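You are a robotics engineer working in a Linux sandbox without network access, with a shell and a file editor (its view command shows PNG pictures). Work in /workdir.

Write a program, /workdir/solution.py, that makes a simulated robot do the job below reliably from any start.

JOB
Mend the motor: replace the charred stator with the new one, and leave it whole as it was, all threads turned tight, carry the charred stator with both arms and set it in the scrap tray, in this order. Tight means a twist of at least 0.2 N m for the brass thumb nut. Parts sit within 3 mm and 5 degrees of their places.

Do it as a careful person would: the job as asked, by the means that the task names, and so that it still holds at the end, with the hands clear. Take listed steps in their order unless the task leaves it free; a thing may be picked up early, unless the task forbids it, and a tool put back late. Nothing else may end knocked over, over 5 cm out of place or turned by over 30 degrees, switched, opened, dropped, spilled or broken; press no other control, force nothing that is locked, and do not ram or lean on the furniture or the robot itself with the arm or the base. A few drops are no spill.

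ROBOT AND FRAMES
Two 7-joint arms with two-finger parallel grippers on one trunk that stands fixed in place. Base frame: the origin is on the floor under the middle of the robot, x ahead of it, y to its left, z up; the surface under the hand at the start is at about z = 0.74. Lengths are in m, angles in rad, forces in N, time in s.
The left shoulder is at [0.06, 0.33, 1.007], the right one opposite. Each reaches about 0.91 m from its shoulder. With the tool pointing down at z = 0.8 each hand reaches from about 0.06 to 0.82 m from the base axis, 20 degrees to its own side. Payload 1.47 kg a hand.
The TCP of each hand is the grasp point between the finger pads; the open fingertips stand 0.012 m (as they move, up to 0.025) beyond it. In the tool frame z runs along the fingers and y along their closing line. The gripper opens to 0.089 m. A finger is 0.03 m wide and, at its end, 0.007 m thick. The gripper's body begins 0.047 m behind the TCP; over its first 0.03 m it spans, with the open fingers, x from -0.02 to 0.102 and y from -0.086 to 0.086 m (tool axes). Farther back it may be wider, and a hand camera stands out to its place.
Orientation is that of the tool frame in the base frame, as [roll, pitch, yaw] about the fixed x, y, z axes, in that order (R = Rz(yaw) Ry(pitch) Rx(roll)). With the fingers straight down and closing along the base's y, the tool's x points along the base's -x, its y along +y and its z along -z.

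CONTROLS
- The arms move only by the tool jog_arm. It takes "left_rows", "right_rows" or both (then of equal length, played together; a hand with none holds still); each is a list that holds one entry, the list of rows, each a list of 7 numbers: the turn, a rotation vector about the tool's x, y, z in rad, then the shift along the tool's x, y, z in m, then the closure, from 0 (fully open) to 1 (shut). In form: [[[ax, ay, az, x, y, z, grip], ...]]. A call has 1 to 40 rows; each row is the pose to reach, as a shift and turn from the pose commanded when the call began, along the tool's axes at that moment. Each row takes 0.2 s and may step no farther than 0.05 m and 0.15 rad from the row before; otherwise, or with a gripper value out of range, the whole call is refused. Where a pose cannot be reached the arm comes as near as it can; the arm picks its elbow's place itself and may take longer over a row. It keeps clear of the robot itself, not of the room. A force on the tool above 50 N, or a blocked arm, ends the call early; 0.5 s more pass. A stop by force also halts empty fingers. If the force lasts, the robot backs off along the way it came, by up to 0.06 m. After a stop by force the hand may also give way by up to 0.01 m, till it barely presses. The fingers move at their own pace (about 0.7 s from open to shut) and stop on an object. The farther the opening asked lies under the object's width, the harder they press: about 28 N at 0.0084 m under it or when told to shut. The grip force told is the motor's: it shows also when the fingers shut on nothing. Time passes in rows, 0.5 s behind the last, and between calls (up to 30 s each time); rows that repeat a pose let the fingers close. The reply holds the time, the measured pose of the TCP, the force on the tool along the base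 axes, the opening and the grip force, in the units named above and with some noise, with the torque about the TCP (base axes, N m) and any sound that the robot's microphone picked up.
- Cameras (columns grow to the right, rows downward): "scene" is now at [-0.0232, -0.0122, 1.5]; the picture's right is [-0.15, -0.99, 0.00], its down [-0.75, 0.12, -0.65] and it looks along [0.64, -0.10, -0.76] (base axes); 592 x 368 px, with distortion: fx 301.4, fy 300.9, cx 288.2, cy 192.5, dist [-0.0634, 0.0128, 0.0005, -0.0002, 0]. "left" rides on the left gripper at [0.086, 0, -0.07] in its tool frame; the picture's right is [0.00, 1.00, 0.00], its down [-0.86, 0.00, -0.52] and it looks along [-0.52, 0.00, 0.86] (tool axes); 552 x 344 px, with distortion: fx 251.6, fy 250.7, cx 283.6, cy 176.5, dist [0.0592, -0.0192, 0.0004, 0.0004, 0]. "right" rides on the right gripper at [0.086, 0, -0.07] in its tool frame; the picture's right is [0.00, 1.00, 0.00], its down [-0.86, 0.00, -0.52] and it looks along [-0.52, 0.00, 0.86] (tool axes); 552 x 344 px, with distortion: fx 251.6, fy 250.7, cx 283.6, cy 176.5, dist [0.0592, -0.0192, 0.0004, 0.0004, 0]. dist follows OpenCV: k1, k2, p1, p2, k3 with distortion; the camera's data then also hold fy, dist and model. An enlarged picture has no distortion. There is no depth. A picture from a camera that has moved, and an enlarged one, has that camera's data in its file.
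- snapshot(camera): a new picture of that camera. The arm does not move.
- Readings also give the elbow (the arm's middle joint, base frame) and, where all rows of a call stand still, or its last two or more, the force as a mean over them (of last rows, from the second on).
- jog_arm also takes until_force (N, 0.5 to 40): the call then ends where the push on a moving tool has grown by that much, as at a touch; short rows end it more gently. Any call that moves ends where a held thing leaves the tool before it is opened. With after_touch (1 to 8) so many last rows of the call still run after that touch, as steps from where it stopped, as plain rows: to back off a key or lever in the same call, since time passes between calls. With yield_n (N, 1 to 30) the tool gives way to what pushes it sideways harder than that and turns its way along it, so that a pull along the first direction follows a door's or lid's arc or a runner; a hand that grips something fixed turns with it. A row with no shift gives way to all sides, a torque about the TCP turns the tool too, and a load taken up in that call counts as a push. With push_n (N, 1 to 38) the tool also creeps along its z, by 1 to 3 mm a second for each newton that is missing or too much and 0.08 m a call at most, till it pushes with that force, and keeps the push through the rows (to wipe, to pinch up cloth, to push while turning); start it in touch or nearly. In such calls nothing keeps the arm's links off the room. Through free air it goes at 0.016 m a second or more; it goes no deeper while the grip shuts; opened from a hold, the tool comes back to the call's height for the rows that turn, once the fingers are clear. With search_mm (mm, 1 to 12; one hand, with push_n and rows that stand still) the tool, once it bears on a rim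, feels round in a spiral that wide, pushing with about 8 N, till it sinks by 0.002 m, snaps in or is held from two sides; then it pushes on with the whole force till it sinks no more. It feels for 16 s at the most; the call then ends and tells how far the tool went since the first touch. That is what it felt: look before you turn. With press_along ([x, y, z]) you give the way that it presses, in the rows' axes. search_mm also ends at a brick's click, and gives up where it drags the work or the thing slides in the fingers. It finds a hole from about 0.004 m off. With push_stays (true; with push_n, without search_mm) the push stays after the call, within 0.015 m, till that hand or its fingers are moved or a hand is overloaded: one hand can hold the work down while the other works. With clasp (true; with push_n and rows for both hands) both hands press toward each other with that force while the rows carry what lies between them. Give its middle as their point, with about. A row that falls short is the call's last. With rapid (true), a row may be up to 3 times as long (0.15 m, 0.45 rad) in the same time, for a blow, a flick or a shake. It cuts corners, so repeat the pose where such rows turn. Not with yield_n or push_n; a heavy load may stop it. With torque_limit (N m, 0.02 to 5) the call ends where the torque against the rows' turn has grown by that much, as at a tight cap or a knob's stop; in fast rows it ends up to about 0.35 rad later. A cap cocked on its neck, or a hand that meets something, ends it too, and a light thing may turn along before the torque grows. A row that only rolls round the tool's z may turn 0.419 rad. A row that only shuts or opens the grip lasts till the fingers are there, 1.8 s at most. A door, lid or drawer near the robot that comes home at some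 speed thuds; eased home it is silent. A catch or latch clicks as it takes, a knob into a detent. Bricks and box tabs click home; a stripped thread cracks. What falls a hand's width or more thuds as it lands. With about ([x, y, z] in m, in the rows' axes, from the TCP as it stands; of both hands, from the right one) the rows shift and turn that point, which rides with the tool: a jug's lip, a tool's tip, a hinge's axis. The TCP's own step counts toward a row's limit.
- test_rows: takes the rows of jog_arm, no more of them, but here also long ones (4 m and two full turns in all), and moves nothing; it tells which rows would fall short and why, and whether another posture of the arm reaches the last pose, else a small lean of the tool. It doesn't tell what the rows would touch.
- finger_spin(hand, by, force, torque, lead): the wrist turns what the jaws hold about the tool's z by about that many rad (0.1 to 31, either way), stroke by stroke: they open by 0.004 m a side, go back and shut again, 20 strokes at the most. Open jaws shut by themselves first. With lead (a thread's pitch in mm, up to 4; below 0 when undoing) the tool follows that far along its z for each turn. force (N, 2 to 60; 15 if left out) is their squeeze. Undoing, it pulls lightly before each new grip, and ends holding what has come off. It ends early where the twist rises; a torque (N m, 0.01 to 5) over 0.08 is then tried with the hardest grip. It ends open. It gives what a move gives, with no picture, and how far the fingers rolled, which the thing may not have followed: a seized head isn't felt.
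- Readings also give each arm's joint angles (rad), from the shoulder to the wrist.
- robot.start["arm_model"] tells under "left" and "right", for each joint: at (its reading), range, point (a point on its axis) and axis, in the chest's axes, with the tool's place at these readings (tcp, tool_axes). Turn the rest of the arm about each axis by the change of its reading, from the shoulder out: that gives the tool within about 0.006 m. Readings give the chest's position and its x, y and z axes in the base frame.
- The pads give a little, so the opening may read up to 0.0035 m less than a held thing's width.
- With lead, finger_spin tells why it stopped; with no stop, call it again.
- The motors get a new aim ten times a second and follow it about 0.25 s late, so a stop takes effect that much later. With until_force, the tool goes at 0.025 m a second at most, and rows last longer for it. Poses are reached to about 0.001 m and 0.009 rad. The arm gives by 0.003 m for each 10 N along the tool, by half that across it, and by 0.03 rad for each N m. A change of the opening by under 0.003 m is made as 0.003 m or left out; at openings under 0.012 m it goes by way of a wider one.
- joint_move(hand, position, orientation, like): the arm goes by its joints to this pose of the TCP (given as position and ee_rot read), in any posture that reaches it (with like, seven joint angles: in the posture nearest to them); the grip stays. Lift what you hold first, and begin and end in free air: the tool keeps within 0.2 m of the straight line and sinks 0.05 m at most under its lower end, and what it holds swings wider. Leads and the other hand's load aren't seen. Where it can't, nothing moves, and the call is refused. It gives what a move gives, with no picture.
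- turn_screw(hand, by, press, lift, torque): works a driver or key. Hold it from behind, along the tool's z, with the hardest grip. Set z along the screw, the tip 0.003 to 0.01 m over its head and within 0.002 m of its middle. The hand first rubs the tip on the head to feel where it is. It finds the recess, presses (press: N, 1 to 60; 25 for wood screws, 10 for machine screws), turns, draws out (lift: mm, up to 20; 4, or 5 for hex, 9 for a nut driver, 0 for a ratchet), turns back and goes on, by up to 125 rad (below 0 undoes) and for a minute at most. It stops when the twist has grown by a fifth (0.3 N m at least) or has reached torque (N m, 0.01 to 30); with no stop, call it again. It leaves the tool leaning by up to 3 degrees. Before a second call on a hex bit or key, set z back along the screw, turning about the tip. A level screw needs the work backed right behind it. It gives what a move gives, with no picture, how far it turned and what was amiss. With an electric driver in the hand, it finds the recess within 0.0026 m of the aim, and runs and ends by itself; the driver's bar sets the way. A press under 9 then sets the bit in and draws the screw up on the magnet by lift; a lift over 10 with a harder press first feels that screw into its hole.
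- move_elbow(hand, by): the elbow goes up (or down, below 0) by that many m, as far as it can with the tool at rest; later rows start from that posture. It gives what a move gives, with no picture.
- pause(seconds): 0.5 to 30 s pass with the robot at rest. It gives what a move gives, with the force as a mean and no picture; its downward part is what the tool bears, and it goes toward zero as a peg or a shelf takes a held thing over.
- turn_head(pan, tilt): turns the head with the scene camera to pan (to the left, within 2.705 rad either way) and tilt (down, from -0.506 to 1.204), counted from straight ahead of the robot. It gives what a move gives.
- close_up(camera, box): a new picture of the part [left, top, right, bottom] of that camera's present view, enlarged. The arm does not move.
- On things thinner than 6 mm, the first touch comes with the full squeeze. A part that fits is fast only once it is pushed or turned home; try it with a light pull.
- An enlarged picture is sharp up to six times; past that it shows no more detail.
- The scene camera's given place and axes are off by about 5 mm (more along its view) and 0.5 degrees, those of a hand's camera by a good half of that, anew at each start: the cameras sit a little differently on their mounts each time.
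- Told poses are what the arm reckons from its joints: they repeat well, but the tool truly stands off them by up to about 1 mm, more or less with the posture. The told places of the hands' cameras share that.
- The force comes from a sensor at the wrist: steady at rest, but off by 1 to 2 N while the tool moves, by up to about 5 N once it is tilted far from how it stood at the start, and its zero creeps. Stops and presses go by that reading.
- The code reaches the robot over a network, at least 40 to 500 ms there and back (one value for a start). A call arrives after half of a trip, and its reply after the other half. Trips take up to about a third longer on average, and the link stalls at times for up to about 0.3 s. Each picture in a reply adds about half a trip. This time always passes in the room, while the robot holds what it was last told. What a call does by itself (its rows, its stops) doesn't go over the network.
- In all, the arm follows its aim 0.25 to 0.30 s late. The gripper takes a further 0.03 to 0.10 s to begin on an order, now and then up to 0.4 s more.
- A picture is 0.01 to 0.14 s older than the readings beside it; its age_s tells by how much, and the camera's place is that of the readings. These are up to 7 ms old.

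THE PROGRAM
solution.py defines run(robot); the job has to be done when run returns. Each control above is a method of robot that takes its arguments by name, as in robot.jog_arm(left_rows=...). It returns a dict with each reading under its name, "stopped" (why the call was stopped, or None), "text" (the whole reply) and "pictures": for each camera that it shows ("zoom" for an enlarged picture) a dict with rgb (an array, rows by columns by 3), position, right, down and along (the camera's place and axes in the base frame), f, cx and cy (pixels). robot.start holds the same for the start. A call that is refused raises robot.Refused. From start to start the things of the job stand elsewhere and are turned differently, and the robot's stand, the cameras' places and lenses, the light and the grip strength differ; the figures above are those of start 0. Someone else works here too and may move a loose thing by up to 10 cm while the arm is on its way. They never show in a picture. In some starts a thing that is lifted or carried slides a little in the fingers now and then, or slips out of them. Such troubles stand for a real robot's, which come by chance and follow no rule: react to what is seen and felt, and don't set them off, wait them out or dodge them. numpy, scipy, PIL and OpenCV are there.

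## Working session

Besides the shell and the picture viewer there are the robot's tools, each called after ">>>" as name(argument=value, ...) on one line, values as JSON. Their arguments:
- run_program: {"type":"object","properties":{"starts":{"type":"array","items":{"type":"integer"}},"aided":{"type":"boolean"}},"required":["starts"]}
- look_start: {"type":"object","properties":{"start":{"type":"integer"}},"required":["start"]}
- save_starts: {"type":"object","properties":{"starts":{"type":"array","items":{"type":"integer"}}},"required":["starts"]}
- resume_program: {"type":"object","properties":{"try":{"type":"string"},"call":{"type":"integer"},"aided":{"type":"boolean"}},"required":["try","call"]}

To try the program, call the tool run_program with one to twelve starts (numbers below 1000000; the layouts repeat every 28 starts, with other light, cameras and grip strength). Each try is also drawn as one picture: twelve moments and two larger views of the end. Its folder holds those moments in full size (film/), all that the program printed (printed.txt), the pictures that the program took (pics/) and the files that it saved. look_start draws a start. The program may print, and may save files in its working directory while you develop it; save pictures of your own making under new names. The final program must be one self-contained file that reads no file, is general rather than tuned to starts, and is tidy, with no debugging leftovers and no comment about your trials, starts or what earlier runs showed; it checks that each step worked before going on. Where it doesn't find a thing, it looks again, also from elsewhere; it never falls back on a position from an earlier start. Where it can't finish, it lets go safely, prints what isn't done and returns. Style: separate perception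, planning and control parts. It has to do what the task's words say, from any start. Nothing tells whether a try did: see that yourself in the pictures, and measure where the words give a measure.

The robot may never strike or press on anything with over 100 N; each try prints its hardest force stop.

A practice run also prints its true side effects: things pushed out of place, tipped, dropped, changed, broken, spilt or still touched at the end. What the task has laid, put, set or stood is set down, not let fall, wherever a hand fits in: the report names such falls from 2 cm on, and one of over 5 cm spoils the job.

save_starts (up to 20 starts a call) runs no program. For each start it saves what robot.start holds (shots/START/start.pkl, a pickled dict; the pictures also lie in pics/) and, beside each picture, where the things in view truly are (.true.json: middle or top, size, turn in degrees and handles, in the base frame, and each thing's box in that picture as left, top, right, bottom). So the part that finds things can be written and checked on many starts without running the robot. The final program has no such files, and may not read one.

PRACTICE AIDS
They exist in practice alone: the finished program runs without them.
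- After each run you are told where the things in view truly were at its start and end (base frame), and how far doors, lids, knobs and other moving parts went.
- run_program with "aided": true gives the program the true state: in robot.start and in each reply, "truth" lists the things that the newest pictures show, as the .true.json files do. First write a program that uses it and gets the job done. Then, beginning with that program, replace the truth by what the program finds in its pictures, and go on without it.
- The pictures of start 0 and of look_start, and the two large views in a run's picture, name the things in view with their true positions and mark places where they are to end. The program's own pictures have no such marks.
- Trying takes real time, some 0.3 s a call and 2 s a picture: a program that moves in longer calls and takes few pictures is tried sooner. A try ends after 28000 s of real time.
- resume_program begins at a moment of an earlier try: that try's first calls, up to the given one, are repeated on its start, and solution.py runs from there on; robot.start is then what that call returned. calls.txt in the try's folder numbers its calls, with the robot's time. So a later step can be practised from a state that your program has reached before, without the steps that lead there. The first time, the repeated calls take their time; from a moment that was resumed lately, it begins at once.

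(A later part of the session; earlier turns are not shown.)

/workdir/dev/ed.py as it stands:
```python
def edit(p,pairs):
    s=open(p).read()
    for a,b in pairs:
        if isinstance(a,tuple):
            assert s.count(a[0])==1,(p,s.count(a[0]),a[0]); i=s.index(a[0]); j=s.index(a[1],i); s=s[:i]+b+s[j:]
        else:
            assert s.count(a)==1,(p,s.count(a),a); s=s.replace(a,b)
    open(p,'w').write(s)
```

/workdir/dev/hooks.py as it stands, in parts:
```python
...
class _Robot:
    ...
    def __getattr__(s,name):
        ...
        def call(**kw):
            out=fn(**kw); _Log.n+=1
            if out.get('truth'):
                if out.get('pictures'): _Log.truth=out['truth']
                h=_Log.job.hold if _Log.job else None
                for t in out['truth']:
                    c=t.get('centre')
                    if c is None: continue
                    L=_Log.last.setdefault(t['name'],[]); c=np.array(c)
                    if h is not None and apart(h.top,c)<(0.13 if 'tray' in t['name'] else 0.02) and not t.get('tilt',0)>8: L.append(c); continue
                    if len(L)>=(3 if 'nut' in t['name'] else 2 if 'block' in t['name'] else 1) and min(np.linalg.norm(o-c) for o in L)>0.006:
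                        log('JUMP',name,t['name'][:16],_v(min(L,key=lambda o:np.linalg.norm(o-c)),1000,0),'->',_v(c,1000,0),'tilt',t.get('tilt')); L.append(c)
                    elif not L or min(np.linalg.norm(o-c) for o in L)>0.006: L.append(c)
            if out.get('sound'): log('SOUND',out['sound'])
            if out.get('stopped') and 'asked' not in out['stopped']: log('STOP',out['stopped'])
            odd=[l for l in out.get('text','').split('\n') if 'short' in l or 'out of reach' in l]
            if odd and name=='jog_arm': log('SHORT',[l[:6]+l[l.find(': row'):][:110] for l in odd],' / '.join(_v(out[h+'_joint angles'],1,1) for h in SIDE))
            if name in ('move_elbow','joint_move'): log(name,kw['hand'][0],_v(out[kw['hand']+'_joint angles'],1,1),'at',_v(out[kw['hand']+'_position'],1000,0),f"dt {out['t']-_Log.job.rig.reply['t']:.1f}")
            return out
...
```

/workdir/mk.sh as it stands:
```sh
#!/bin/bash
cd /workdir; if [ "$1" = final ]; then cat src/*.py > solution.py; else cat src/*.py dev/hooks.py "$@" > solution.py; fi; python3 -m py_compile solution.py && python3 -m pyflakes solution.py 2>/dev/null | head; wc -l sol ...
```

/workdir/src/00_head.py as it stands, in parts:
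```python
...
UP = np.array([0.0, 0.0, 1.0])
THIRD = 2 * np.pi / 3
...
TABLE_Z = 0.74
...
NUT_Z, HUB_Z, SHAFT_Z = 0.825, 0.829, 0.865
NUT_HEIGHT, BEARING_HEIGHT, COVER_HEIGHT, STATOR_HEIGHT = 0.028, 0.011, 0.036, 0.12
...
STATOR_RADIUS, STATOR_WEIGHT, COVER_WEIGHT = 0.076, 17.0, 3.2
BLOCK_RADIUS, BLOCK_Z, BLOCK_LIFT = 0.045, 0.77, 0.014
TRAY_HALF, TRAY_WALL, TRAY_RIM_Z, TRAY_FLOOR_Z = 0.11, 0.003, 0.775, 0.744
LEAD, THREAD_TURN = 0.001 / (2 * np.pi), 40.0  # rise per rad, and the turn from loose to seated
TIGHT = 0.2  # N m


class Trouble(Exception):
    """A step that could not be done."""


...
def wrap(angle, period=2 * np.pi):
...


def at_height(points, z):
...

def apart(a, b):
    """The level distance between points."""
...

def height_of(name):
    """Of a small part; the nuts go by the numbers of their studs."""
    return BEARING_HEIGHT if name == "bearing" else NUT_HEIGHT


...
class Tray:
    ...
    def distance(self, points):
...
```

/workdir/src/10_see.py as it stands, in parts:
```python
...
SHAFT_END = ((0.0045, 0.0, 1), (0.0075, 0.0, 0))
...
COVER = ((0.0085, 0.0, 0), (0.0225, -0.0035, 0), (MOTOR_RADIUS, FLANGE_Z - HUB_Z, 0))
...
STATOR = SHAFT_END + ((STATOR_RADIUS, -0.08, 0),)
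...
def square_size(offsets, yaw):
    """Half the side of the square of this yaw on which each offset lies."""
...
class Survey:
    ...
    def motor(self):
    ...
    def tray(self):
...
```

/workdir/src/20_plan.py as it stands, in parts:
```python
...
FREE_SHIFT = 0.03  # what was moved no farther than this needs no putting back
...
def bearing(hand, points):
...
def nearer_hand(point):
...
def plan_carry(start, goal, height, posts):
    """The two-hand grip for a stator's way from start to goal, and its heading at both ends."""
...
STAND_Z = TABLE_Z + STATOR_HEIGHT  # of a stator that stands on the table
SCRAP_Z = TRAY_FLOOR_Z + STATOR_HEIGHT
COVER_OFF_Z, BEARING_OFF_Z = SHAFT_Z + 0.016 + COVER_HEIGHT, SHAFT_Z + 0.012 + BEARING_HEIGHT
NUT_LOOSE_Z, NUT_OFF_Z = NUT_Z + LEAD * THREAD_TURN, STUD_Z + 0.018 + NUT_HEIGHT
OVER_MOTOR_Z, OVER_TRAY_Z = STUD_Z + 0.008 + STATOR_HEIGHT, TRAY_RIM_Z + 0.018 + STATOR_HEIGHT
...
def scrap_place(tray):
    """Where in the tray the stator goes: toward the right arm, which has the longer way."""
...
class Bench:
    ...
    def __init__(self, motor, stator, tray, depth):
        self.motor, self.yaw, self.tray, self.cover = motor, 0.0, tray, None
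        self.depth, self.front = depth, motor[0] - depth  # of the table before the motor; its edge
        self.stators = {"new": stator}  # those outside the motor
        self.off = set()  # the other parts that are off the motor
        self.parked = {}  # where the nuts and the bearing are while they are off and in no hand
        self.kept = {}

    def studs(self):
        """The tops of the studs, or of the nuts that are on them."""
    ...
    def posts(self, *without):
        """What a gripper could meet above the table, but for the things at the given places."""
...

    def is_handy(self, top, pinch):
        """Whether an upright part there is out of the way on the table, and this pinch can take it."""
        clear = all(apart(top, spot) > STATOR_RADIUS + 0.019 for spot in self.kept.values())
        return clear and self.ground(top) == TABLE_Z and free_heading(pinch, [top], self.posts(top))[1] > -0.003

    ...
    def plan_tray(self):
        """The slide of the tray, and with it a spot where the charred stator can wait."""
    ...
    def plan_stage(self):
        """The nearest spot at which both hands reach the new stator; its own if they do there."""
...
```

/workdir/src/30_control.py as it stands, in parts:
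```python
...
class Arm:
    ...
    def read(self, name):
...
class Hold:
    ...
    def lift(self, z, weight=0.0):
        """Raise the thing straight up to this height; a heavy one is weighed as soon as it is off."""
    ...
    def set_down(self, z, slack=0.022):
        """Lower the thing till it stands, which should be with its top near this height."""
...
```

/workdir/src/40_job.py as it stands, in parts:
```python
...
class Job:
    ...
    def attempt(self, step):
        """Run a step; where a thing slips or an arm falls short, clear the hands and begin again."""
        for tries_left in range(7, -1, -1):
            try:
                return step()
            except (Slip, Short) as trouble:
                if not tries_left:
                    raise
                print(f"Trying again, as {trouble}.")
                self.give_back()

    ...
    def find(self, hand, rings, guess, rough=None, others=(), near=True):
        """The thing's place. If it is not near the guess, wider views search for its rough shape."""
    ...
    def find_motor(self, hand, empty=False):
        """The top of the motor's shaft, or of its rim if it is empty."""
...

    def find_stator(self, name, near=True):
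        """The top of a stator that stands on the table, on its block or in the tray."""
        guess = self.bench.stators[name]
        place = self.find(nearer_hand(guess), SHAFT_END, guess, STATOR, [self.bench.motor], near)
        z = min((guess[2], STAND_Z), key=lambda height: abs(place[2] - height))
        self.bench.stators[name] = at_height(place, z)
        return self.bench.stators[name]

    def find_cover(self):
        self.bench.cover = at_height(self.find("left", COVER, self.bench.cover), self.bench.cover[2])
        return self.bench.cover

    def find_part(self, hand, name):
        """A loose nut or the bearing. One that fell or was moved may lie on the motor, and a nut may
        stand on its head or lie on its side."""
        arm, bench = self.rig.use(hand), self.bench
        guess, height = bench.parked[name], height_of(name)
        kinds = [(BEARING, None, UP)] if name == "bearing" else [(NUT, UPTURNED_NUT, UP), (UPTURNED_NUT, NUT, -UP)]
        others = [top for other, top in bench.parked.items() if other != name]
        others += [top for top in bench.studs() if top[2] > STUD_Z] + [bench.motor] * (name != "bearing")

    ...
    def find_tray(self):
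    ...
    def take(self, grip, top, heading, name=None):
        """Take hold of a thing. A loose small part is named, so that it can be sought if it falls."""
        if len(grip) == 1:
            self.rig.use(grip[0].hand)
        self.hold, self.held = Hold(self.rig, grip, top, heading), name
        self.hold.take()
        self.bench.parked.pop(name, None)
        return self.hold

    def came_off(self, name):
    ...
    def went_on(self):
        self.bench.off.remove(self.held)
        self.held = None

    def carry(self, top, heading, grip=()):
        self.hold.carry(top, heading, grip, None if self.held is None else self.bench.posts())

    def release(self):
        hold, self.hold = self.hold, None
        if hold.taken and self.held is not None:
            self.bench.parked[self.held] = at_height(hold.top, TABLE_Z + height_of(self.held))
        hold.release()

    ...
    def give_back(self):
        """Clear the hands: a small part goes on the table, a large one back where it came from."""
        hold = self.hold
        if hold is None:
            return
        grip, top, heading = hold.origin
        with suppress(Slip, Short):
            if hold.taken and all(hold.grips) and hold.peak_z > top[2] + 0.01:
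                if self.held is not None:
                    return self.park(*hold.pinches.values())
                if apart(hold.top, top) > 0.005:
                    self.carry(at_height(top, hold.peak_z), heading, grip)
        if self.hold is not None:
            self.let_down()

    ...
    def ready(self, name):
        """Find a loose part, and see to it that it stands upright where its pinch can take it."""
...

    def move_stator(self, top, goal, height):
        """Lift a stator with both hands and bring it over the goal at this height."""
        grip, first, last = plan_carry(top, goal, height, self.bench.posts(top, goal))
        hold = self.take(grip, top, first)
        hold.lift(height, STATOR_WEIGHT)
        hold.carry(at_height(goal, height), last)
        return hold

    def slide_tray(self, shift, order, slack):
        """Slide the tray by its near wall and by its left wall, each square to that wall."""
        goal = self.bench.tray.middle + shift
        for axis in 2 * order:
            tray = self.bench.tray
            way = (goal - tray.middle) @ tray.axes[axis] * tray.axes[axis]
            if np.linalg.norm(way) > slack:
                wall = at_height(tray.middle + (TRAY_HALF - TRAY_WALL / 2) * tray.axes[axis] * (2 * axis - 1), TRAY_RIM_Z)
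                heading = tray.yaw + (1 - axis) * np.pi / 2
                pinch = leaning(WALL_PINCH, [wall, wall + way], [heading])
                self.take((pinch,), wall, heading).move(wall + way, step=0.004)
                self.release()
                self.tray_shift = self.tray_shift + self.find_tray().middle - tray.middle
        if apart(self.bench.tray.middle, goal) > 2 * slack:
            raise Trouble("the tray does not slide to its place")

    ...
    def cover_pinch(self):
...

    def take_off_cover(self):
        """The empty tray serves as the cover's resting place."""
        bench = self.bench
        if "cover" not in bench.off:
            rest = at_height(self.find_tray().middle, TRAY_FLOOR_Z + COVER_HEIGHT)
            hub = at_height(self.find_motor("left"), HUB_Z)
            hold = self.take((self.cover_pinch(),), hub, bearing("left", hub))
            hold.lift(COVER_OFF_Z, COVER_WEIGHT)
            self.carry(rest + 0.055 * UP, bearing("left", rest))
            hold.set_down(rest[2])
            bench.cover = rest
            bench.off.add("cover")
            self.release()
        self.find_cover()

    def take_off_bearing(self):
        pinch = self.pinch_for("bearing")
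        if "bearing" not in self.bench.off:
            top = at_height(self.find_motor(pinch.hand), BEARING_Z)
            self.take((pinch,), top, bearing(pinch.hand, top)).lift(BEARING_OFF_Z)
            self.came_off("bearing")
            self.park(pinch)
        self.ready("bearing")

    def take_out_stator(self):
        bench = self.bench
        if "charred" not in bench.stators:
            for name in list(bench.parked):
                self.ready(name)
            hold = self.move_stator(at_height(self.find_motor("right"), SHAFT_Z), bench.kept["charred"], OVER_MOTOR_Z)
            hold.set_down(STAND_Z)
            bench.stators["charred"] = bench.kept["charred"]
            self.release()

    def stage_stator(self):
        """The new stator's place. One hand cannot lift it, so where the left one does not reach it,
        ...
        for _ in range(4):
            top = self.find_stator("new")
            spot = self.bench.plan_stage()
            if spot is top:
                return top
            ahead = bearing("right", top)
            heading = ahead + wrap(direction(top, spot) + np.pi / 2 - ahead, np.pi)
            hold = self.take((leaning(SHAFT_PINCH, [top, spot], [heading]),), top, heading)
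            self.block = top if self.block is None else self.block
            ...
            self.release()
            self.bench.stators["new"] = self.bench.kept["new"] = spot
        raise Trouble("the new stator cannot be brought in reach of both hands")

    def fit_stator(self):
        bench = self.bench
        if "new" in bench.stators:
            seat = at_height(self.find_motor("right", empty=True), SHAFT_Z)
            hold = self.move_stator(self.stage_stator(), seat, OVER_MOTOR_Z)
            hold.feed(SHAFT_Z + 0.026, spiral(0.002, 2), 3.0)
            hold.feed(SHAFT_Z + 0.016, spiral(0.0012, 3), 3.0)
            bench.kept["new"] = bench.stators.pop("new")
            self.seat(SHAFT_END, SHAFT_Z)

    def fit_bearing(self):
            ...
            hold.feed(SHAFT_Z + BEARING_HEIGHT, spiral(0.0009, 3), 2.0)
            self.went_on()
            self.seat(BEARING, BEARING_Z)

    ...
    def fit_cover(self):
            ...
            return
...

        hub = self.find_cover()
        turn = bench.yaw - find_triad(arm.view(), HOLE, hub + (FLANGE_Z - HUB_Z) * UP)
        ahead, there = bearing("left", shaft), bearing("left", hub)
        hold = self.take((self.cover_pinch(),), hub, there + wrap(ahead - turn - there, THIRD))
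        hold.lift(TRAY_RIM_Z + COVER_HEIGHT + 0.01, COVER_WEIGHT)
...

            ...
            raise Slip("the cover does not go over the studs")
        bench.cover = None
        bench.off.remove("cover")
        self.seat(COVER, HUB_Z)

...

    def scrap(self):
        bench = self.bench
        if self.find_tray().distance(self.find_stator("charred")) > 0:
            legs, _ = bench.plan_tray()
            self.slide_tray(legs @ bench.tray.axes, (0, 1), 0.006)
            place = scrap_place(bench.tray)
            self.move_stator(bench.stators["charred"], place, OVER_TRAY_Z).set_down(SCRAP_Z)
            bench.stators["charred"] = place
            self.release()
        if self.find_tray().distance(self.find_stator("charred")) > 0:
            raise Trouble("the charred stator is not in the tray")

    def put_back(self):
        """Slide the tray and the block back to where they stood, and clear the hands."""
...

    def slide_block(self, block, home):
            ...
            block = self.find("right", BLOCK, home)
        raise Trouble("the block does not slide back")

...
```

```bash
cd /workdir && grep -A14 "===== set the charred" runs/032_start8/log.txt | cut -c1-290; ls runs/032_start8/ runs/032_start8/film; sed -n 972,978p runs/032_start8/calls.txt | cut -c1-200
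```

```text
[950 t1911] ===== set the charred stator in the tray
[953 t1918] move_elbow l -0.8 -0.0 0.8 2.0 0.0 1.2 -0.0 at 530 332 1000 dt 1.1
[954 t1918] joint_move l -0.4 -0.0 0.4 2.0 0.0 1.2 -0.0 at 530 330 1000 dt 3.2
[956 t1924] find_tray 677.2 283.2 740.0 -1.2 ~scrap d -0.8 0.2 z0.744 yaw -91.0 tilt None
[960 t1930] stereo l SHAFT_END 497.8 94.5 859.3 off -1.6 -1.0 -0.7 ~charred s d -1.2 -0.5 z0.8 yaw -92.0 tilt 0 | sha0.80 sha0.83
[970 t1957] take top 497.8 94.5 860.0 h 1.57 F 1.2 -0.2 0.2 l: e 0.9 -0.3 0.3 F 2.3 1.5 -0.0 w 14.8 g 28 r: e 0.5 -0.5 0.1 F -1.3 0.4 0.0 w 14.8 g 28 tare -0.2 2.1 -0.2 lean -0.52 -0.79 J -0.3 0.3 0.7 2.3 0.6 0.5 1.4 / 0.7 0.4 -0.1 2.0 1.3 0.7 1.1
[972 t1961] weigh 16.99 top 497.8 94.5 872.0 h 1.57 F -0.0 -0.2 -17.0 l: e 0.3 0.0 -1.0 F 2.0 2.6 -11.6 w 14.8 g 28 r: e -0.2 -0.4 -1.5 F -2.3 -0.6 -5.6 w 14.8 g 28
[973 t1963] lift  top 497.8 94.5 913.0 h 1.57 F 0.1 0.2 -17.5 l: e 0.5 0.0 -0.3 F 1.3 1.5 -10.8 w 14.8 g 28 r: e -0.0 -0.3 -0.7 F -1.4 0.8 -6.9 w 14.8 g 28
[974 t1963] JUMP jog_arm charred stator 500 97 830 -> 676 260 840 tilt 1
[975 t1970] weigh 13.16 top 676.8 263.2 913.0 h 1.13 F 0.1 -0.3 -13.2 l: e 1.6 3.4 1.4 F 2.8 4.9 -0.2 w 14.8 g 28 r: e -1.1 -2.6 -10.2 F -2.9 -3.1 -13.1 w 14.8 g 28
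[975 t1970] carry  top 676.8 263.2 913.0 h 1.13 F 0.1 -0.3 -13.2 l: e 1.6 3.4 1.4 F 2.8 4.9 -0.2 w 14.8 g 28 r: e -1.1 -2.6 -10.2 F -2.9 -3.1 -13.1 w 14.8 g 28
[985 t1981] lower 876.0 False top 676.8 263.2 876.0 h 1.13 F 0.1 -0.5 -12.4 l: e 2.0 3.7 1.9 F 3.0 5.3 0.1 w 14.8 g 28 r: e -1.1 -2.3 -9.5 F -3.1 -3.7 -12.7 w 14.8 g 27
[987 t1983] lower 852.0 True top 676.8 263.2 873.0 h 1.13 F -2.3 0.1 -9.4 l: e 2.1 3.6 4.9 F 1.1 5.7 2.4 w 14.8 g 28 r: e -0.9 -2.5 -6.6 F -3.6 -3.5 -12.0 w 14.8 g 28
[992 t1999] find_tray 677.1 283.4 740.0 -1.2 ~scrap d -0.9 0.4 z0.744 yaw -91.0 tilt None
[996 t2004] stereo l SHAFT_END 674.0 259.2 863.9 off -2.8 -4.0 -0.1 ~charred s d -1.0 0.2 z0.804 yaw -122.0 tilt 0 | sha0.82 sha0.88
runs/032_start8/:
calls.txt
film
film.png
log.txt
pics
printed.txt
solution.py
state_1012.pkl
state_185.pkl
state_241.pkl
state_295.pkl
state_321.pkl
state_346.pkl
state_416.pkl
state_485.pkl
state_516.pkl
state_575.pkl
state_58.pkl
state_71.pkl
state_747.pkl
state_850.pkl
state_950.pkl
state_996.pkl

runs/032_start8/film:
00_0s.png
01_49s.png
02_100s.png
03_186s.png
04_298s.png
05_466s.png
06_691s.png
07_855s.png
08_1055s.png
09_1370s.png
10_1686s.png
11_2040s.png
972 1961.0 s jog_arm
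973 1963.2 s jog_arm
974 1968.3 s jog_arm
975 1969.8 s jog_arm
976 1970.9 s jog_arm
977 1972.0 s jog_arm
978 1973.1 s jog_arm
```

```bash
cd /workdir && cp -r src src_ctx6a && python3 - <<'E'
exec(open('dev/ed.py').read())
edit('src/00_head.py',[('''def height_of(name):
    """Of a small part; the nuts go by the numbers of their studs."""
    return BEARING_HEIGHT if name == "bearing" else NUT_HEIGHT
''','''def height_of(name):
    return HEIGHTS.get(name, NUT_HEIGHT)
'''),
("""TIGHT = 0.2  # N m
""","""TIGHT = 0.2  # N m

# The parts go by these names, and the nuts by the numbers of their studs.
HEIGHTS = {"bearing": BEARING_HEIGHT, "cover": COVER_HEIGHT, "charred": STATOR_HEIGHT, "new": STATOR_HEIGHT}
SMALL_PARTS = (0, 1, 2, "bearing")
""")])
edit('src/20_plan.py',[('''    def is_handy(self, top, pinch):''','''    def note_loose(self, name, point):
        """A part was let go, or fell, over this point."""
        top = at_height(point, TABLE_Z + height_of(name))
        if name == "cover":
            self.cover = top
        else:
            (self.parked if name in SMALL_PARTS else self.stators)[name] = top

    def stator_z(self, seen):
        """The true height of a stator's top that was seen there."""
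        if apart(seen, self.motor) < 0.02:
            return SHAFT_Z
        if self.tray.distance(seen) == 0:
            return SCRAP_Z
        return STAND_Z + BLOCK_LIFT * (seen[2] > STAND_Z + BLOCK_LIFT / 2)

    def is_handy(self, top, pinch):'''),
('''        self.off = set()  # the other parts that are off the motor
''','''        self.off = {"new"}  # the parts that are off the motor
'''),
('''        self.stators = {"new": stator}  # those outside the motor
''','''        self.stators = {"new": stator}  # where the stators are while they are out of the motor
''')])
edit('src/40_job.py',[
("            except (Slip, Short) as trouble:\n","            except (Slip, Short, self.rig.robot.Refused) as trouble:\n"),
(('''    def find_stator(self, name, near=True):''','''    def find_part(self, hand, name):'''),
'''    def find_stator(self, name, near=True):
        bench, guess = self.bench, self.bench.stators[name]
        others = [top for other, top in bench.stators.items() if other != name]
        others += [bench.motor] * (name == "new" and "charred" not in bench.off or "new" not in bench.off)
        place = self.find(nearer_hand(guess), SHAFT_END, guess, STATOR, others, near)
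        bench.stators[name] = at_height(place, bench.stator_z(place))
        return bench.stators[name]

    def find_cover(self):
        """The cover's hub. If it fell, it may lie on the motor."""
        bench = self.bench
        try:
            bench.cover = self.find("left", COVER, bench.cover, others=[bench.motor])
        except Trouble:
            bench.cover = self.find("left", COVER, at_height(bench.motor, HUB_Z + 0.01))
        return bench.cover

'''),
('''        """Take hold of a thing. A loose small part is named, so that it can be sought if it falls."""''',
 '''        """Take hold of a thing. A part that is off the motor is named, to be sought if it falls."""'''),
('''        self.bench.off.remove(self.held)
        self.held = None
''','''        self.bench.off.remove(self.held)
        self.bench.stators.pop(self.held, None)
        self.held = None
'''),
('''None if self.held is None else self.bench.posts())''','''self.bench.posts() if self.held in SMALL_PARTS else None)'''),
('''            self.bench.parked[self.held] = at_height(hold.top, TABLE_Z + height_of(self.held))
''','''            self.bench.note_loose(self.held, hold.top)
'''),
('''                if self.held is not None:
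                    return self.park''','''                if self.held in SMALL_PARTS:
                    return self.park'''),
(('''    def move_stator(self, top, goal, height):''','''    def slide_tray('''),
'''    def move_stator(self, name, top, goal, height):
        """Lift a stator with both hands and bring it over the goal at this height."""
        grip, first, last = plan_carry(top, goal, height, self.bench.posts(top, goal))
        hold = self.take(grip, top, first)
        hold.lift(height, STATOR_WEIGHT)
        self.came_off(name)
        hold.carry(at_height(goal, height), last)
        return hold

'''),
(('''    def take_off_cover(self):''','''    def take_off_bearing('''),
'''    def take_off_cover(self):
        """See to it that the cover lies flat in the tray, which is empty as yet; gives its hub."""
        bench = self.bench
        for _ in range(4):
            off = "cover" in bench.off
            hub = self.find_cover() if off else None
            if off and bench.tray.distance(hub) == 0 and hub[2] < COVER_REST_Z + 0.005:
                return at_height(hub, COVER_REST_Z)
            rest = at_height(self.find_tray().middle, COVER_REST_Z)
            hub = hub if off else at_height(self.find_motor("left"), HUB_Z)
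            hold = self.take((self.cover_pinch(),), hub, bearing("left", hub))
            hold.lift(COVER_OFF_Z, 0.0 if off else COVER_WEIGHT)
            self.came_off("cover")
            self.carry(rest + 0.055 * UP, bearing("left", rest))
            hold.set_down(rest[2])
            self.release()
        raise Trouble("the cover does not lie flat")

'''),
(('''    def take_out_stator(self):''','''    def stage_stator('''),
'''    def take_out_stator(self):
        bench, spot = self.bench, self.bench.kept["charred"]
        for name in list(bench.parked):
            self.ready(name)
        top = self.find_stator("charred") if "charred" in bench.off else at_height(self.find_motor("right"), SHAFT_Z)
        if apart(top, spot) > 0.01:
            self.move_stator("charred", top, spot, OVER_MOTOR_Z).set_down(STAND_Z)
            self.release()

'''),
('''            if spot is top:
                return top
''','''            if spot is top:
                return top
            if top[2] < STAND_Z + BLOCK_LIFT:
                break
'''),
('''        if "new" in bench.stators:
            seat = at_height(self.find_motor("right", empty=True), SHAFT_Z)
            hold = self.move_stator(self.stage_stator(), seat, OVER_MOTOR_Z)
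''','''        if "new" in bench.off:
            seat = at_height(self.find_motor("right", empty=True), SHAFT_Z)
            hold = self.move_stator("new", self.stage_stator(), seat, OVER_MOTOR_Z)
'''),
('''            bench.kept["new"] = bench.stators.pop("new")
''','''            self.went_on()
'''),
('''        hub = self.find_cover()
        turn =''','''        hub = self.take_off_cover()
        turn ='''),
('''there + wrap(ahead - turn - there, THIRD))''','''there + wrap(ahead - turn - there, THIRD), "cover")'''),
('''        bench.cover = None
        bench.off.remove("cover")
''','''        bench.cover = None
        self.went_on()
'''),
('''            place = scrap_place(bench.tray)
            self.move_stator(bench.stators["charred"], place, OVER_TRAY_Z).set_down(SCRAP_Z)
            bench.stators["charred"] = place
''','''            self.move_stator("charred", self.find_stator("charred"), scrap_place(bench.tray), OVER_TRAY_Z).set_down(SCRAP_Z)
'''),
('''        if self.find_tray().distance(self.find_stator("charred")) > 0:
            legs''','''        if self.find_tray().distance(self.find_stator("charred")) > 0:
            legs'''),
('''        raise Trouble("the block does not slide back")''','''        if apart(block, home) > 1.5 * FREE_SHIFT:
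            raise Trouble("the block does not slide back")'''),
])
edit('src/20_plan.py',[("SCRAP_Z = TRAY_FLOOR_Z + STATOR_HEIGHT\n","SCRAP_Z, COVER_REST_Z = TRAY_FLOOR_Z + STATOR_HEIGHT, TRAY_FLOOR_Z + COVER_HEIGHT\n")])
E
grep -n "bench.off\|self.off" src/*.py | cut -c1-150
```

```text
src/20_plan.py:361:        self.off = {"new"}  # the parts that are off the motor
src/20_plan.py:367:        return [at_height(stud, STUD_Z if index in self.off else NUT_Z)
src/20_plan.py:372:        if "cover" in self.off:
src/20_plan.py:373:            motor = [(BEARING_Z if "bearing" not in self.off else FLANGE_Z, 0.018), (RIM_Z, MOTOR_RADIUS)]
src/20_plan.py:393:        if distance < MOTOR_RADIUS and "cover" in self.off:
src/40_job.py:76:            nuts = not bench.off
src/40_job.py:95:        others += [bench.motor] * (name == "new" and "charred" not in bench.off or "new" not in bench.off)
src/40_job.py:172:        self.bench.off.add(name)
src/40_job.py:175:        self.bench.off.remove(self.held)
src/40_job.py:330:        if index not in self.bench.off:
src/40_job.py:356:            off = "cover" in bench.off
src/40_job.py:372:        if "bearing" not in self.bench.off:
src/40_job.py:383:        top = self.find_stator("charred") if "charred" in bench.off else at_height(self.find_motor("right"), SHAFT_Z)
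src/40_job.py:411:        if "new" in bench.off:
src/40_job.py:420:        if "bearing" in self.bench.off:
src/40_job.py:440:        if "cover" not in bench.off:
src/40_job.py:488:        if index in self.bench.off:
```

```bash
cd /workdir && python3 - <<'E'
exec(open('dev/ed.py').read())
edit('src/40_job.py',[
("            nuts = not bench.off\n","            nuts = bench.off.isdisjoint(range(3))\n"),
('''        others = [top for other, top in bench.stators.items() if other != name]
        others += [bench.motor] * (name == "new" and "charred" not in bench.off or "new" not in bench.off)
''','''        others = [top for other, top in bench.stators.items() if other != name] + [bench.motor]
'''),
('''            spot = self.bench.plan_stage()
            if spot is top:
                return top
            if top[2] < STAND_Z + BLOCK_LIFT:
                break
''','''            spot, on_block = self.bench.plan_stage(), top[2] > STAND_Z
            if on_block:
                self.bench.kept["new"] = spot
            if spot is top:
                return top
            if not on_block:
                break
'''),
('''            self.bench.stators["new"] = self.bench.kept["new"] = spot
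''','''            self.bench.stators["new"] = spot
'''),
(('''    def scrap(self):''','''    def put_back('''),'''    def scrap(self):
        bench = self.bench
        for _ in range(3):
            tray, top = self.find_tray(), self.find_stator("charred")
            if square_size(top - tray.middle, tray.yaw) < TRAY_HALF - STATOR_RADIUS + 0.008:
                return
            legs, _ = bench.plan_tray()
            self.slide_tray(legs @ tray.axes, (0, 1), 0.006)
            self.move_stator("charred", top, scrap_place(bench.tray), OVER_TRAY_Z).set_down(SCRAP_Z)
            self.release()
        raise Trouble("the charred stator is not in the tray")

'''),
])
edit('dev/hooks.py',[("'JUMP',name,t['name'][:16]","'JUMP',t['name'][:16].replace('maroon top','')"),])
E
./mk.sh; sed -n '/def take_off_cover/,/def take_off_bearing/p;/def stage_stator/,/def fit_bearing/p' src/40_job.py
```

```text
2069 solution.py
    def take_off_cover(self):
        """See to it that the cover lies flat in the tray, which is empty as yet; gives its hub."""
        bench = self.bench
        for _ in range(4):
            off = "cover" in bench.off
            hub = self.find_cover() if off else None
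            if off and bench.tray.distance(hub) == 0 and hub[2] < COVER_REST_Z + 0.005:
                return at_height(hub, COVER_REST_Z)
            rest = at_height(self.find_tray().middle, COVER_REST_Z)
            hub = hub if off else at_height(self.find_motor("left"), HUB_Z)
            hold = self.take((self.cover_pinch(),), hub, bearing("left", hub))
            hold.lift(COVER_OFF_Z, 0.0 if off else COVER_WEIGHT)
            self.came_off("cover")
            self.carry(rest + 0.055 * UP, bearing("left", rest))
            hold.set_down(rest[2])
            self.release()
        raise Trouble("the cover does not lie flat")

    def take_off_bearing(self):
    def stage_stator(self):
        """The new stator's place. One hand cannot lift it, so where the left one does not reach it,
        the right one first draws it nearer, block and all."""
        for _ in range(4):
            top = self.find_stator("new")
            spot, on_block = self.bench.plan_stage(), top[2] > STAND_Z
            if on_block:
                self.bench.kept["new"] = spot
            if spot is top:
                return top
            if not on_block:
                break
            ahead = bearing("right", top)
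            heading = ahead + wrap(direction(top, spot) + np.pi / 2 - ahead, np.pi)
            hold = self.take((leaning(SHAFT_PINCH, [top, spot], [heading]),), top, heading)
            self.block = top if self.block is None else self.block
            hold.move(hold.top + 0.005 * UP, step=0.002)
            hold.move(spot + 0.005 * UP + 0.004 * unit(direction(top, spot)), step=0.004)
            hold.move(spot, step=0.002)
            self.release()
            self.bench.stators["new"] = spot
        raise Trouble("the new stator cannot be brought in reach of both hands")

    def fit_stator(self):
        bench = self.bench
        if "new" in bench.off:
            seat = at_height(self.find_motor("right", empty=True), SHAFT_Z)
            hold = self.move_stator("new", self.stage_stator(), seat, OVER_MOTOR_Z)
            hold.feed(SHAFT_Z + 0.026, spiral(0.002, 2), 3.0)
            hold.feed(SHAFT_Z + 0.016, spiral(0.0012, 3), 3.0)
            self.went_on()
            self.seat(SHAFT_END, SHAFT_Z)

    def fit_bearing(self):
```

```bash
cd /workdir && grep -h "stereo l COVER" runs/03[02]_start*/log.txt runs/027*/log.txt| awk '{printf "%s ",$8}'; echo; grep -h "stereo . SHAFT_END" runs/032_start*/log.txt | awk '{printf "%s ",$8}'
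```

```text
780.7 781.6 832.1 781.2 781.1 830.2 780.4 780.6 832.0 781.4 780.8 832.3 780.9 781.2 830.7 780.0 781.3 780.5 829.9 780.5 780.0 779.4 778.9 781.0 829.8 780.7 830.6 780.5 830.2 780.8 831.9 781.4 830.0 781.5 829.8 781.7 829.7 781.2 830.6 
870.5 866.4 874.2 866.6 866.2 865.5 865.1 865.4 874.6 874.3 865.8 865.5 860.4 865.4 864.7 866.4 874.4 868.5 866.6 864.8 865.2 865.5 874.7 864.9 864.4 859.3 863.9 
```

>>> run_program(starts=[10,12,2,14,9,13,29,31,33,39,43,52], aided=true)

```text
start 10: the program ran to its end; ended at 1840 s after 1056 calls; force stops 0; side effects: none; picture: runs/033_start10/film.png
truly, at the start (base frame, m): new stator middle [0.707, -0.435, 0.814], turned -106.0 degrees; maroon top cover middle [0.705, -0.18, 0.811], turned -90.0 degrees; brass thumb nut middle [0.793, -0.18, 0.811], turned -90.0 degrees; brass thumb nut middle [0.661, -0.104, 0.811], turned -90.0 degrees; brass thumb nut middle [0.661, -0.256, 0.811], turned -90.0 degrees; charred stator middle [0.705, -0.18, 0.805], turned -90.0 degrees; scrap top [0.792, 0.249, 0.744], turned -63.0 degrees; maroon motor housing middle [0.705, -0.18, 0.775], turned -90.0 degrees
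truly, at the end (base frame, m): new stator middle [0.702, -0.181, 0.805], turned -110.0 degrees; maroon top cover middle [0.703, -0.18, 0.811], turned -91.0 degrees; brass thumb nut middle [0.79, -0.181, 0.811], turned -85.0 degrees; brass thumb nut middle [0.659, -0.105, 0.811], turned -62.0 degrees; brass thumb nut middle [0.659, -0.256, 0.811], turned 147.0 degrees; charred stator middle [0.796, 0.222, 0.804], turned -118.0 degrees; scrap top [0.79, 0.243, 0.744], turned -64.0 degrees; drying oven timer dial middle [0.572, 0.609, 1.066], turned to 0.0 degrees (shut 0.0, open 270.0)
truly, parts that move: drying oven timer dial turns from 0 (shut) to 270 (open) degrees: 0 at the start, 0 to 0 on the way, 0 at the end
Trying again, as stopped in row 4 (left hand): the held thing left the tool.
The motor is mended and the charred stator is in the scrap tray.

start 12: the program ran to its end; ended at 1886 s after 996 calls; force stops 0; side effects: none; picture: runs/033_start12/film.png
truly, at the start (base frame, m): new stator middle [0.548, -0.226, 0.814], turned -65.0 degrees; maroon top cover middle [0.605, 0.02, 0.811], turned -90.0 degrees; brass thumb nut middle [0.692, 0.02, 0.811], turned -90.0 degrees; brass thumb nut middle [0.561, 0.096, 0.811], turned -90.0 degrees; brass thumb nut middle [0.561, -0.056, 0.811], turned -90.0 degrees; charred stator middle [0.605, 0.02, 0.805], turned -90.0 degrees; scrap top [0.611, 0.408, 0.744], turned -117.0 degrees; round stator block middle [0.548, -0.226, 0.755], turned -65.0 degrees; maroon motor housing middle [0.605, 0.02, 0.775], turned -90.0 degrees; scrap tray middle [0.611, 0.408, 0.757], turned -117.0 degrees
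truly, at the end (base frame, m): new stator middle [0.603, 0.02, 0.805], turned -64.0 degrees; maroon top cover middle [0.603, 0.02, 0.811], turned -89.0 degrees; brass thumb nut middle [0.69, 0.021, 0.811], turned 131.0 degrees; brass thumb nut middle [0.558, 0.096, 0.811], turned 95.0 degrees; brass thumb nut middle [0.559, -0.056, 0.811], turned 159.0 degrees; charred stator middle [0.6, 0.388, 0.804], turned -111.0 degrees; scrap top [0.61, 0.404, 0.744], turned -117.0 degrees; round stator block middle [0.548, -0.226, 0.755], turned -65.0 degrees; scrap tray middle [0.61, 0.404, 0.757], turned -117.0 degrees
The motor is mended and the charred stator is in the scrap tray.

start 2: the program ran to its end; ended at 1829 s after 1073 calls; force stops 0; side effects: none; picture: runs/033_start2/film.png
truly, at the start (base frame, m): new stator middle [0.577, -0.348, 0.814], turned -60.0 degrees; maroon top cover middle [0.655, -0.13, 0.811], turned -90.0 degrees; brass thumb nut middle [0.743, -0.13, 0.811], turned -90.0 degrees; brass thumb nut middle [0.611, -0.054, 0.811], turned -90.0 degrees; brass thumb nut middle [0.611, -0.206, 0.811], turned -90.0 degrees; charred stator middle [0.655, -0.13, 0.805], turned -90.0 degrees; scrap top [0.738, 0.144, 0.744], turned -95.0 degrees; round stator block middle [0.577, -0.348, 0.755], turned -60.0 degrees; maroon motor housing middle [0.655, -0.13, 0.775], turned -90.0 degrees
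truly, at the end (base frame, m): new stator middle [0.653, -0.13, 0.805], turned -80.0 degrees; maroon top cover middle [0.653, -0.13, 0.811], turned -92.0 degrees; brass thumb nut middle [0.74, -0.133, 0.811], turned -38.0 degrees; brass thumb nut middle [0.611, -0.053, 0.811], turned 177.0 degrees; brass thumb nut middle [0.607, -0.204, 0.811], turned 81.0 degrees; charred stator middle [0.736, 0.123, 0.804], turned -101.0 degrees; scrap top [0.738, 0.144, 0.744], turned -95.0 degrees; round stator block middle [0.577, -0.348, 0.755], turned -60.0 degrees
The motor is mended and the charred stator is in the scrap tray.

start 14: the program ran to its end; ended at 2071 s after 1024 calls; force stops 0; side effects: none; picture: runs/033_start14/film.png
truly, at the start (base frame, m): new stator middle [0.653, -0.239, 0.814], turned -89.0 degrees; maroon top cover middle [0.655, -0.03, 0.811], turned -90.0 degrees; brass thumb nut middle [0.743, -0.03, 0.811], turned -90.0 degrees; brass thumb nut middle [0.611, 0.046, 0.811], turned -90.0 degrees; brass thumb nut middle [0.611, -0.106, 0.811], turned -90.0 degrees; charred stator middle [0.655, -0.03, 0.805], turned -90.0 degrees; scrap top [0.732, 0.294, 0.744], turned -94.0 degrees; round stator block middle [0.653, -0.239, 0.755], turned -89.0 degrees; maroon motor housing middle [0.655, -0.03, 0.775], turned -90.0 degrees
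truly, at the end (base frame, m): new stator middle [0.652, -0.031, 0.805], turned -117.0 degrees; maroon top cover middle [0.652, -0.032, 0.811], turned -93.0 degrees; brass thumb nut middle [0.739, -0.035, 0.811], turned -73.0 degrees; brass thumb nut middle [0.611, 0.046, 0.811], turned -91.0 degrees; brass thumb nut middle [0.604, -0.105, 0.811], turned -10.0 degrees; charred stator middle [0.724, 0.273, 0.804], turned -117.0 degrees; scrap top [0.726, 0.293, 0.744], turned -95.0 degrees
The motor is mended and the charred stator is in the scrap tray.

start 9: the program ran to its end; ended at 2078 s after 1029 calls; force stops 0; side effects: none; picture: runs/033_start9/film.png
truly, at the start (base frame, m): new stator middle [0.68, -0.38, 0.814], turned -75.0 degrees; maroon top cover middle [0.705, -0.13, 0.811], turned -90.0 degrees; brass thumb nut middle [0.793, -0.13, 0.811], turned -90.0 degrees; brass thumb nut middle [0.661, -0.054, 0.811], turned -90.0 degrees; brass thumb nut middle [0.661, -0.206, 0.811], turned -90.0 degrees; charred stator middle [0.705, -0.13, 0.805], turned -90.0 degrees; scrap top [0.685, 0.182, 0.744], turned -74.0 degrees
truly, at the end (base frame, m): new stator middle [0.703, -0.131, 0.805], turned -92.0 degrees; maroon top cover middle [0.704, -0.132, 0.811], turned -92.0 degrees; brass thumb nut middle [0.79, -0.134, 0.811], turned -54.0 degrees; brass thumb nut middle [0.661, -0.054, 0.811], turned 141.0 degrees; brass thumb nut middle [0.657, -0.206, 0.811], turned 24.0 degrees; charred stator middle [0.691, 0.164, 0.804], turned -116.0 degrees; scrap top [0.685, 0.182, 0.744], turned -74.0 degrees; drying oven timer dial middle [0.572, 0.659, 1.066], turned to 0.0 degrees (shut 0.0, open 270.0)
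truly, parts that move: drying oven timer dial turns from 0 (shut) to 270 (open) degrees: 0 at the start, 0 to 0 on the way, 0 at the end
The motor is mended and the charred stator is in the scrap tray.

start 13: the program ran to its end; ended at 1136 s after 572 calls; force stops 0; side effects: none; picture: runs/033_start13/film.png
truly, at the start (base frame, m): new stator middle [0.618, -0.384, 0.814], turned -85.0 degrees; maroon top cover middle [0.655, -0.13, 0.811], turned -90.0 degrees; brass thumb nut middle [0.743, -0.13, 0.811], turned -90.0 degrees; brass thumb nut middle [0.611, -0.054, 0.811], turned -90.0 degrees; brass thumb nut middle [0.611, -0.206, 0.811], turned -90.0 degrees; charred stator middle [0.655, -0.13, 0.805], turned -90.0 degrees; scrap top [0.713, 0.22, 0.744], turned -80.0 degrees; round stator block middle [0.618, -0.384, 0.755], turned -85.0 degrees; maroon motor housing middle [0.655, -0.13, 0.775], turned -90.0 degrees; round stator block middle [0.615, -0.56, 0.755], turned -76.0 degrees
truly, at the end (base frame, m): new stator middle [0.656, -0.131, 0.805], turned -102.0 degrees; top ball bearing middle [0.576, 0.029, 0.745], turned -39.0 degrees; maroon top cover middle [0.713, 0.22, 0.762], turned -62.0 degrees; brass thumb nut middle [0.546, -0.21, 0.754], turned -8.0 degrees; brass thumb nut middle [0.545, -0.051, 0.754], turned -51.0 degrees; brass thumb nut middle [0.58, -0.016, 0.754], turned -69.0 degrees; charred stator middle [0.542, 0.109, 0.8], turned -91.0 degrees; scrap top [0.713, 0.22, 0.744], turned -80.0 degrees; round stator block middle [0.582, -0.35, 0.755], turned -86.0 degrees
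Trying again, as something is in the fingers' way.
Trying again, as something is in the fingers' way.
Trying again, as something is in the fingers' way.
Trying again, as something is in the fingers' way.
Trying again, as something is in the fingers' way.
Trying again, as something is in the fingers' way.
Trying again, as something is in the fingers' way.
Could not fit the bearing: something is in the fingers' way.
Not done: fit the bearing, fit the cover, fit and tighten nut 1, fit and tighten nut 2, fit and tighten nut 3, set the charred stator in the tray, put things back.

start 29: the program ran to its end; ended at 1709 s after 1025 calls; force stops 0; side effects: none; picture: runs/033_start29/film.png
truly, at the start (base frame, m): new stator middle [0.542, -0.268, 0.814], turned -114.0 degrees; maroon top cover middle [0.655, -0.03, 0.811], turned -90.0 degrees; brass thumb nut middle [0.743, -0.03, 0.811], turned -90.0 degrees; brass thumb nut middle [0.611, 0.046, 0.811], turned -90.0 degrees; brass thumb nut middle [0.611, -0.106, 0.811], turned -90.0 degrees; charred stator middle [0.655, -0.03, 0.805], turned -90.0 degrees; scrap top [0.684, 0.278, 0.744], turned -121.0 degrees; round stator block middle [0.542, -0.268, 0.755], turned -114.0 degrees; maroon motor housing middle [0.655, -0.03, 0.775], turned -90.0 degrees
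truly, at the end (base frame, m): new stator middle [0.652, -0.03, 0.805], turned -115.0 degrees; maroon top cover middle [0.652, -0.031, 0.811], turned -91.0 degrees; brass thumb nut middle [0.739, -0.032, 0.811], turned 15.0 degrees; brass thumb nut middle [0.61, 0.047, 0.811], turned 27.0 degrees; brass thumb nut middle [0.606, -0.105, 0.811], turned -141.0 degrees; charred stator middle [0.672, 0.261, 0.804], turned -115.0 degrees; scrap top [0.684, 0.278, 0.744], turned -121.0 degrees; round stator block middle [0.541, -0.268, 0.755], turned -114.0 degrees
The motor is mended and the charred stator is in the scrap tray.

start 31: the program ran to its end; ended at 1756 s after 1032 calls; force stops 0; side effects: none; picture: runs/033_start31/film.png
truly, at the start (base frame, m): new stator middle [0.718, -0.428, 0.814], turned -92.0 degrees; maroon top cover middle [0.705, -0.13, 0.811], turned -90.0 degrees; brass thumb nut middle [0.793, -0.13, 0.811], turned -90.0 degrees; brass thumb nut middle [0.661, -0.054, 0.811], turned -90.0 degrees; brass thumb nut middle [0.661, -0.206, 0.811], turned -90.0 degrees; charred stator middle [0.705, -0.13, 0.805], turned -90.0 degrees; scrap top [0.769, 0.155, 0.744], turned -105.0 degrees; scrap tray middle [0.769, 0.155, 0.757], turned -105.0 degrees; maroon motor housing middle [0.705, -0.13, 0.775], turned -90.0 degrees
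truly, at the end (base frame, m): new stator middle [0.704, -0.131, 0.805], turned -107.0 degrees; maroon top cover middle [0.704, -0.132, 0.811], turned -91.0 degrees; brass thumb nut middle [0.791, -0.133, 0.811], turned -60.0 degrees; brass thumb nut middle [0.662, -0.054, 0.811], turned -125.0 degrees; brass thumb nut middle [0.658, -0.206, 0.811], turned -8.0 degrees; charred stator middle [0.76, 0.138, 0.804], turned -111.0 degrees; scrap top [0.765, 0.156, 0.744], turned -105.0 degrees
The motor is mended and the charred stator is in the scrap tray.

start 33: the program ran to its end; ended at 2154 s after 1446 calls; force stops 0; side effects: none; picture: runs/033_start33/film.png
truly, at the start (base frame, m): new stator middle [0.556, -0.325, 0.814], turned -100.0 degrees; maroon top cover middle [0.655, -0.08, 0.811], turned -90.0 degrees; brass thumb nut middle [0.743, -0.08, 0.811], turned -90.0 degrees; brass thumb nut middle [0.611, -0.004, 0.811], turned -90.0 degrees; brass thumb nut middle [0.611, -0.156, 0.811], turned -90.0 degrees; charred stator middle [0.655, -0.08, 0.805], turned -90.0 degrees; scrap top [0.739, 0.293, 0.744], turned -104.0 degrees; round stator block middle [0.556, -0.325, 0.755], turned -100.0 degrees; maroon motor housing middle [0.655, -0.08, 0.775], turned -90.0 degrees; scrap tray middle [0.739, 0.293, 0.757], turned -104.0 degrees
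truly, at the end (base frame, m): new stator middle [0.653, -0.081, 0.805], turned -124.0 degrees; maroon top cover middle [0.653, -0.081, 0.811], turned -91.0 degrees; brass thumb nut middle [0.741, -0.082, 0.811], turned -23.0 degrees; brass thumb nut middle [0.61, -0.005, 0.811], turned 104.0 degrees; brass thumb nut middle [0.609, -0.156, 0.811], turned 110.0 degrees; charred stator middle [0.732, 0.274, 0.804], turned -116.0 degrees; scrap top [0.737, 0.293, 0.744], turned -105.0 degrees; round stator block middle [0.556, -0.325, 0.755], turned -100.0 degrees
The motor is mended and the charred stator is in the scrap tray.

start 39: the program ran to its end; ended at 1914 s after 954 calls; force stops 0; side effects: none; picture: runs/033_start39/film.png
truly, at the start (base frame, m): new stator middle [0.61, -0.411, 0.814], turned -61.0 degrees; maroon top cover middle [0.655, -0.13, 0.811], turned -90.0 degrees; brass thumb nut middle [0.743, -0.13, 0.811], turned -90.0 degrees; brass thumb nut middle [0.611, -0.054, 0.811], turned -90.0 degrees; brass thumb nut middle [0.611, -0.206, 0.811], turned -90.0 degrees; charred stator middle [0.655, -0.13, 0.805], turned -90.0 degrees; scrap top [0.628, 0.22, 0.744], turned -101.0 degrees; maroon motor housing middle [0.655, -0.13, 0.775], turned -90.0 degrees; round stator block middle [0.61, -0.411, 0.755], turned -61.0 degrees; scrap tray middle [0.628, 0.22, 0.757], turned -101.0 degrees
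truly, at the end (base frame, m): new stator middle [0.653, -0.131, 0.805], turned -80.0 degrees; maroon top cover middle [0.653, -0.132, 0.811], turned -92.0 degrees; brass thumb nut middle [0.74, -0.134, 0.811], turned -52.0 degrees; brass thumb nut middle [0.611, -0.054, 0.811], turned 87.0 degrees; brass thumb nut middle [0.607, -0.205, 0.811], turned 153.0 degrees; charred stator middle [0.622, 0.201, 0.804], turned -116.0 degrees; scrap top [0.628, 0.22, 0.744], turned -101.0 degrees; round stator block middle [0.61, -0.408, 0.755], turned -62.0 degrees
The motor is mended and the charred stator is in the scrap tray.

start 43: the program ran to its end; ended at 2091 s after 1005 calls; force stops 0; side effects: none; picture: runs/033_start43/film.png
truly, at the start (base frame, m): new stator middle [0.628, -0.469, 0.814], turned -114.0 degrees; maroon top cover middle [0.705, -0.18, 0.811], turned -90.0 degrees; brass thumb nut middle [0.793, -0.18, 0.811], turned -90.0 degrees; brass thumb nut middle [0.661, -0.104, 0.811], turned -90.0 degrees; brass thumb nut middle [0.661, -0.256, 0.811], turned -90.0 degrees; charred stator middle [0.705, -0.18, 0.805], turned -90.0 degrees; scrap top [0.71, 0.232, 0.744], turned -58.0 degrees; scrap tray middle [0.71, 0.232, 0.757], turned -58.0 degrees
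truly, at the end (base frame, m): new stator middle [0.704, -0.18, 0.805], turned -118.0 degrees; maroon top cover middle [0.705, -0.18, 0.811], turned -90.0 degrees; brass thumb nut middle [0.792, -0.181, 0.811], turned -67.0 degrees; brass thumb nut middle [0.661, -0.104, 0.811], turned -90.0 degrees; brass thumb nut middle [0.66, -0.255, 0.811], turned -69.0 degrees; charred stator middle [0.702, 0.205, 0.804], turned -122.0 degrees; scrap top [0.692, 0.221, 0.744], turned -58.0 degrees; drying oven timer dial middle [0.572, 0.609, 1.066], turned to 0.0 degrees (shut 0.0, open 270.0); round stator block middle [0.627, -0.462, 0.755], turned -114.0 degrees
truly, parts that move: drying oven timer dial turns from 0 (shut) to 270 (open) degrees: 0 at the start, 0 to 0 on the way, 0 at the end
The motor is mended and the charred stator is in the scrap tray.

start 52: the program ran to its end; ended at 1859 s after 1069 calls; force stops 0; side effects: none; picture: runs/033_start52/film.png
truly, at the start (base frame, m): new stator middle [0.734, -0.413, 0.814], turned -88.0 degrees; maroon top cover middle [0.705, -0.18, 0.811], turned -90.0 degrees; brass thumb nut middle [0.792, -0.18, 0.811], turned -90.0 degrees; brass thumb nut middle [0.661, -0.104, 0.811], turned -90.0 degrees; brass thumb nut middle [0.661, -0.256, 0.811], turned -90.0 degrees; charred stator middle [0.705, -0.18, 0.805], turned -90.0 degrees; scrap top [0.73, 0.123, 0.744], turned -91.0 degrees; round stator block middle [0.734, -0.413, 0.755], turned -88.0 degrees; maroon motor housing middle [0.705, -0.18, 0.775], turned -90.0 degrees
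truly, at the end (base frame, m): new stator middle [0.705, -0.18, 0.805], turned -92.0 degrees; maroon top cover middle [0.704, -0.18, 0.811], turned -90.0 degrees; brass thumb nut middle [0.792, -0.181, 0.811], turned -113.0 degrees; brass thumb nut middle [0.661, -0.104, 0.811], turned 129.0 degrees; brass thumb nut middle [0.66, -0.256, 0.811], turned 14.0 degrees; charred stator middle [0.732, 0.103, 0.804], turned -107.0 degrees; scrap top [0.73, 0.123, 0.744], turned -91.0 degrees; drying oven timer dial middle [0.573, 0.609, 1.066], turned to 0.0 degrees (shut 0.0, open 270.0)
truly, parts that move: drying oven timer dial turns from 0 (shut) to 270 (open) degrees: 0 at the start, 0 to 0 on the way, 0 at the end
Trying again, as the fingers have not got hold of it.
The motor is mended and the charred stator is in the scrap tray.
```

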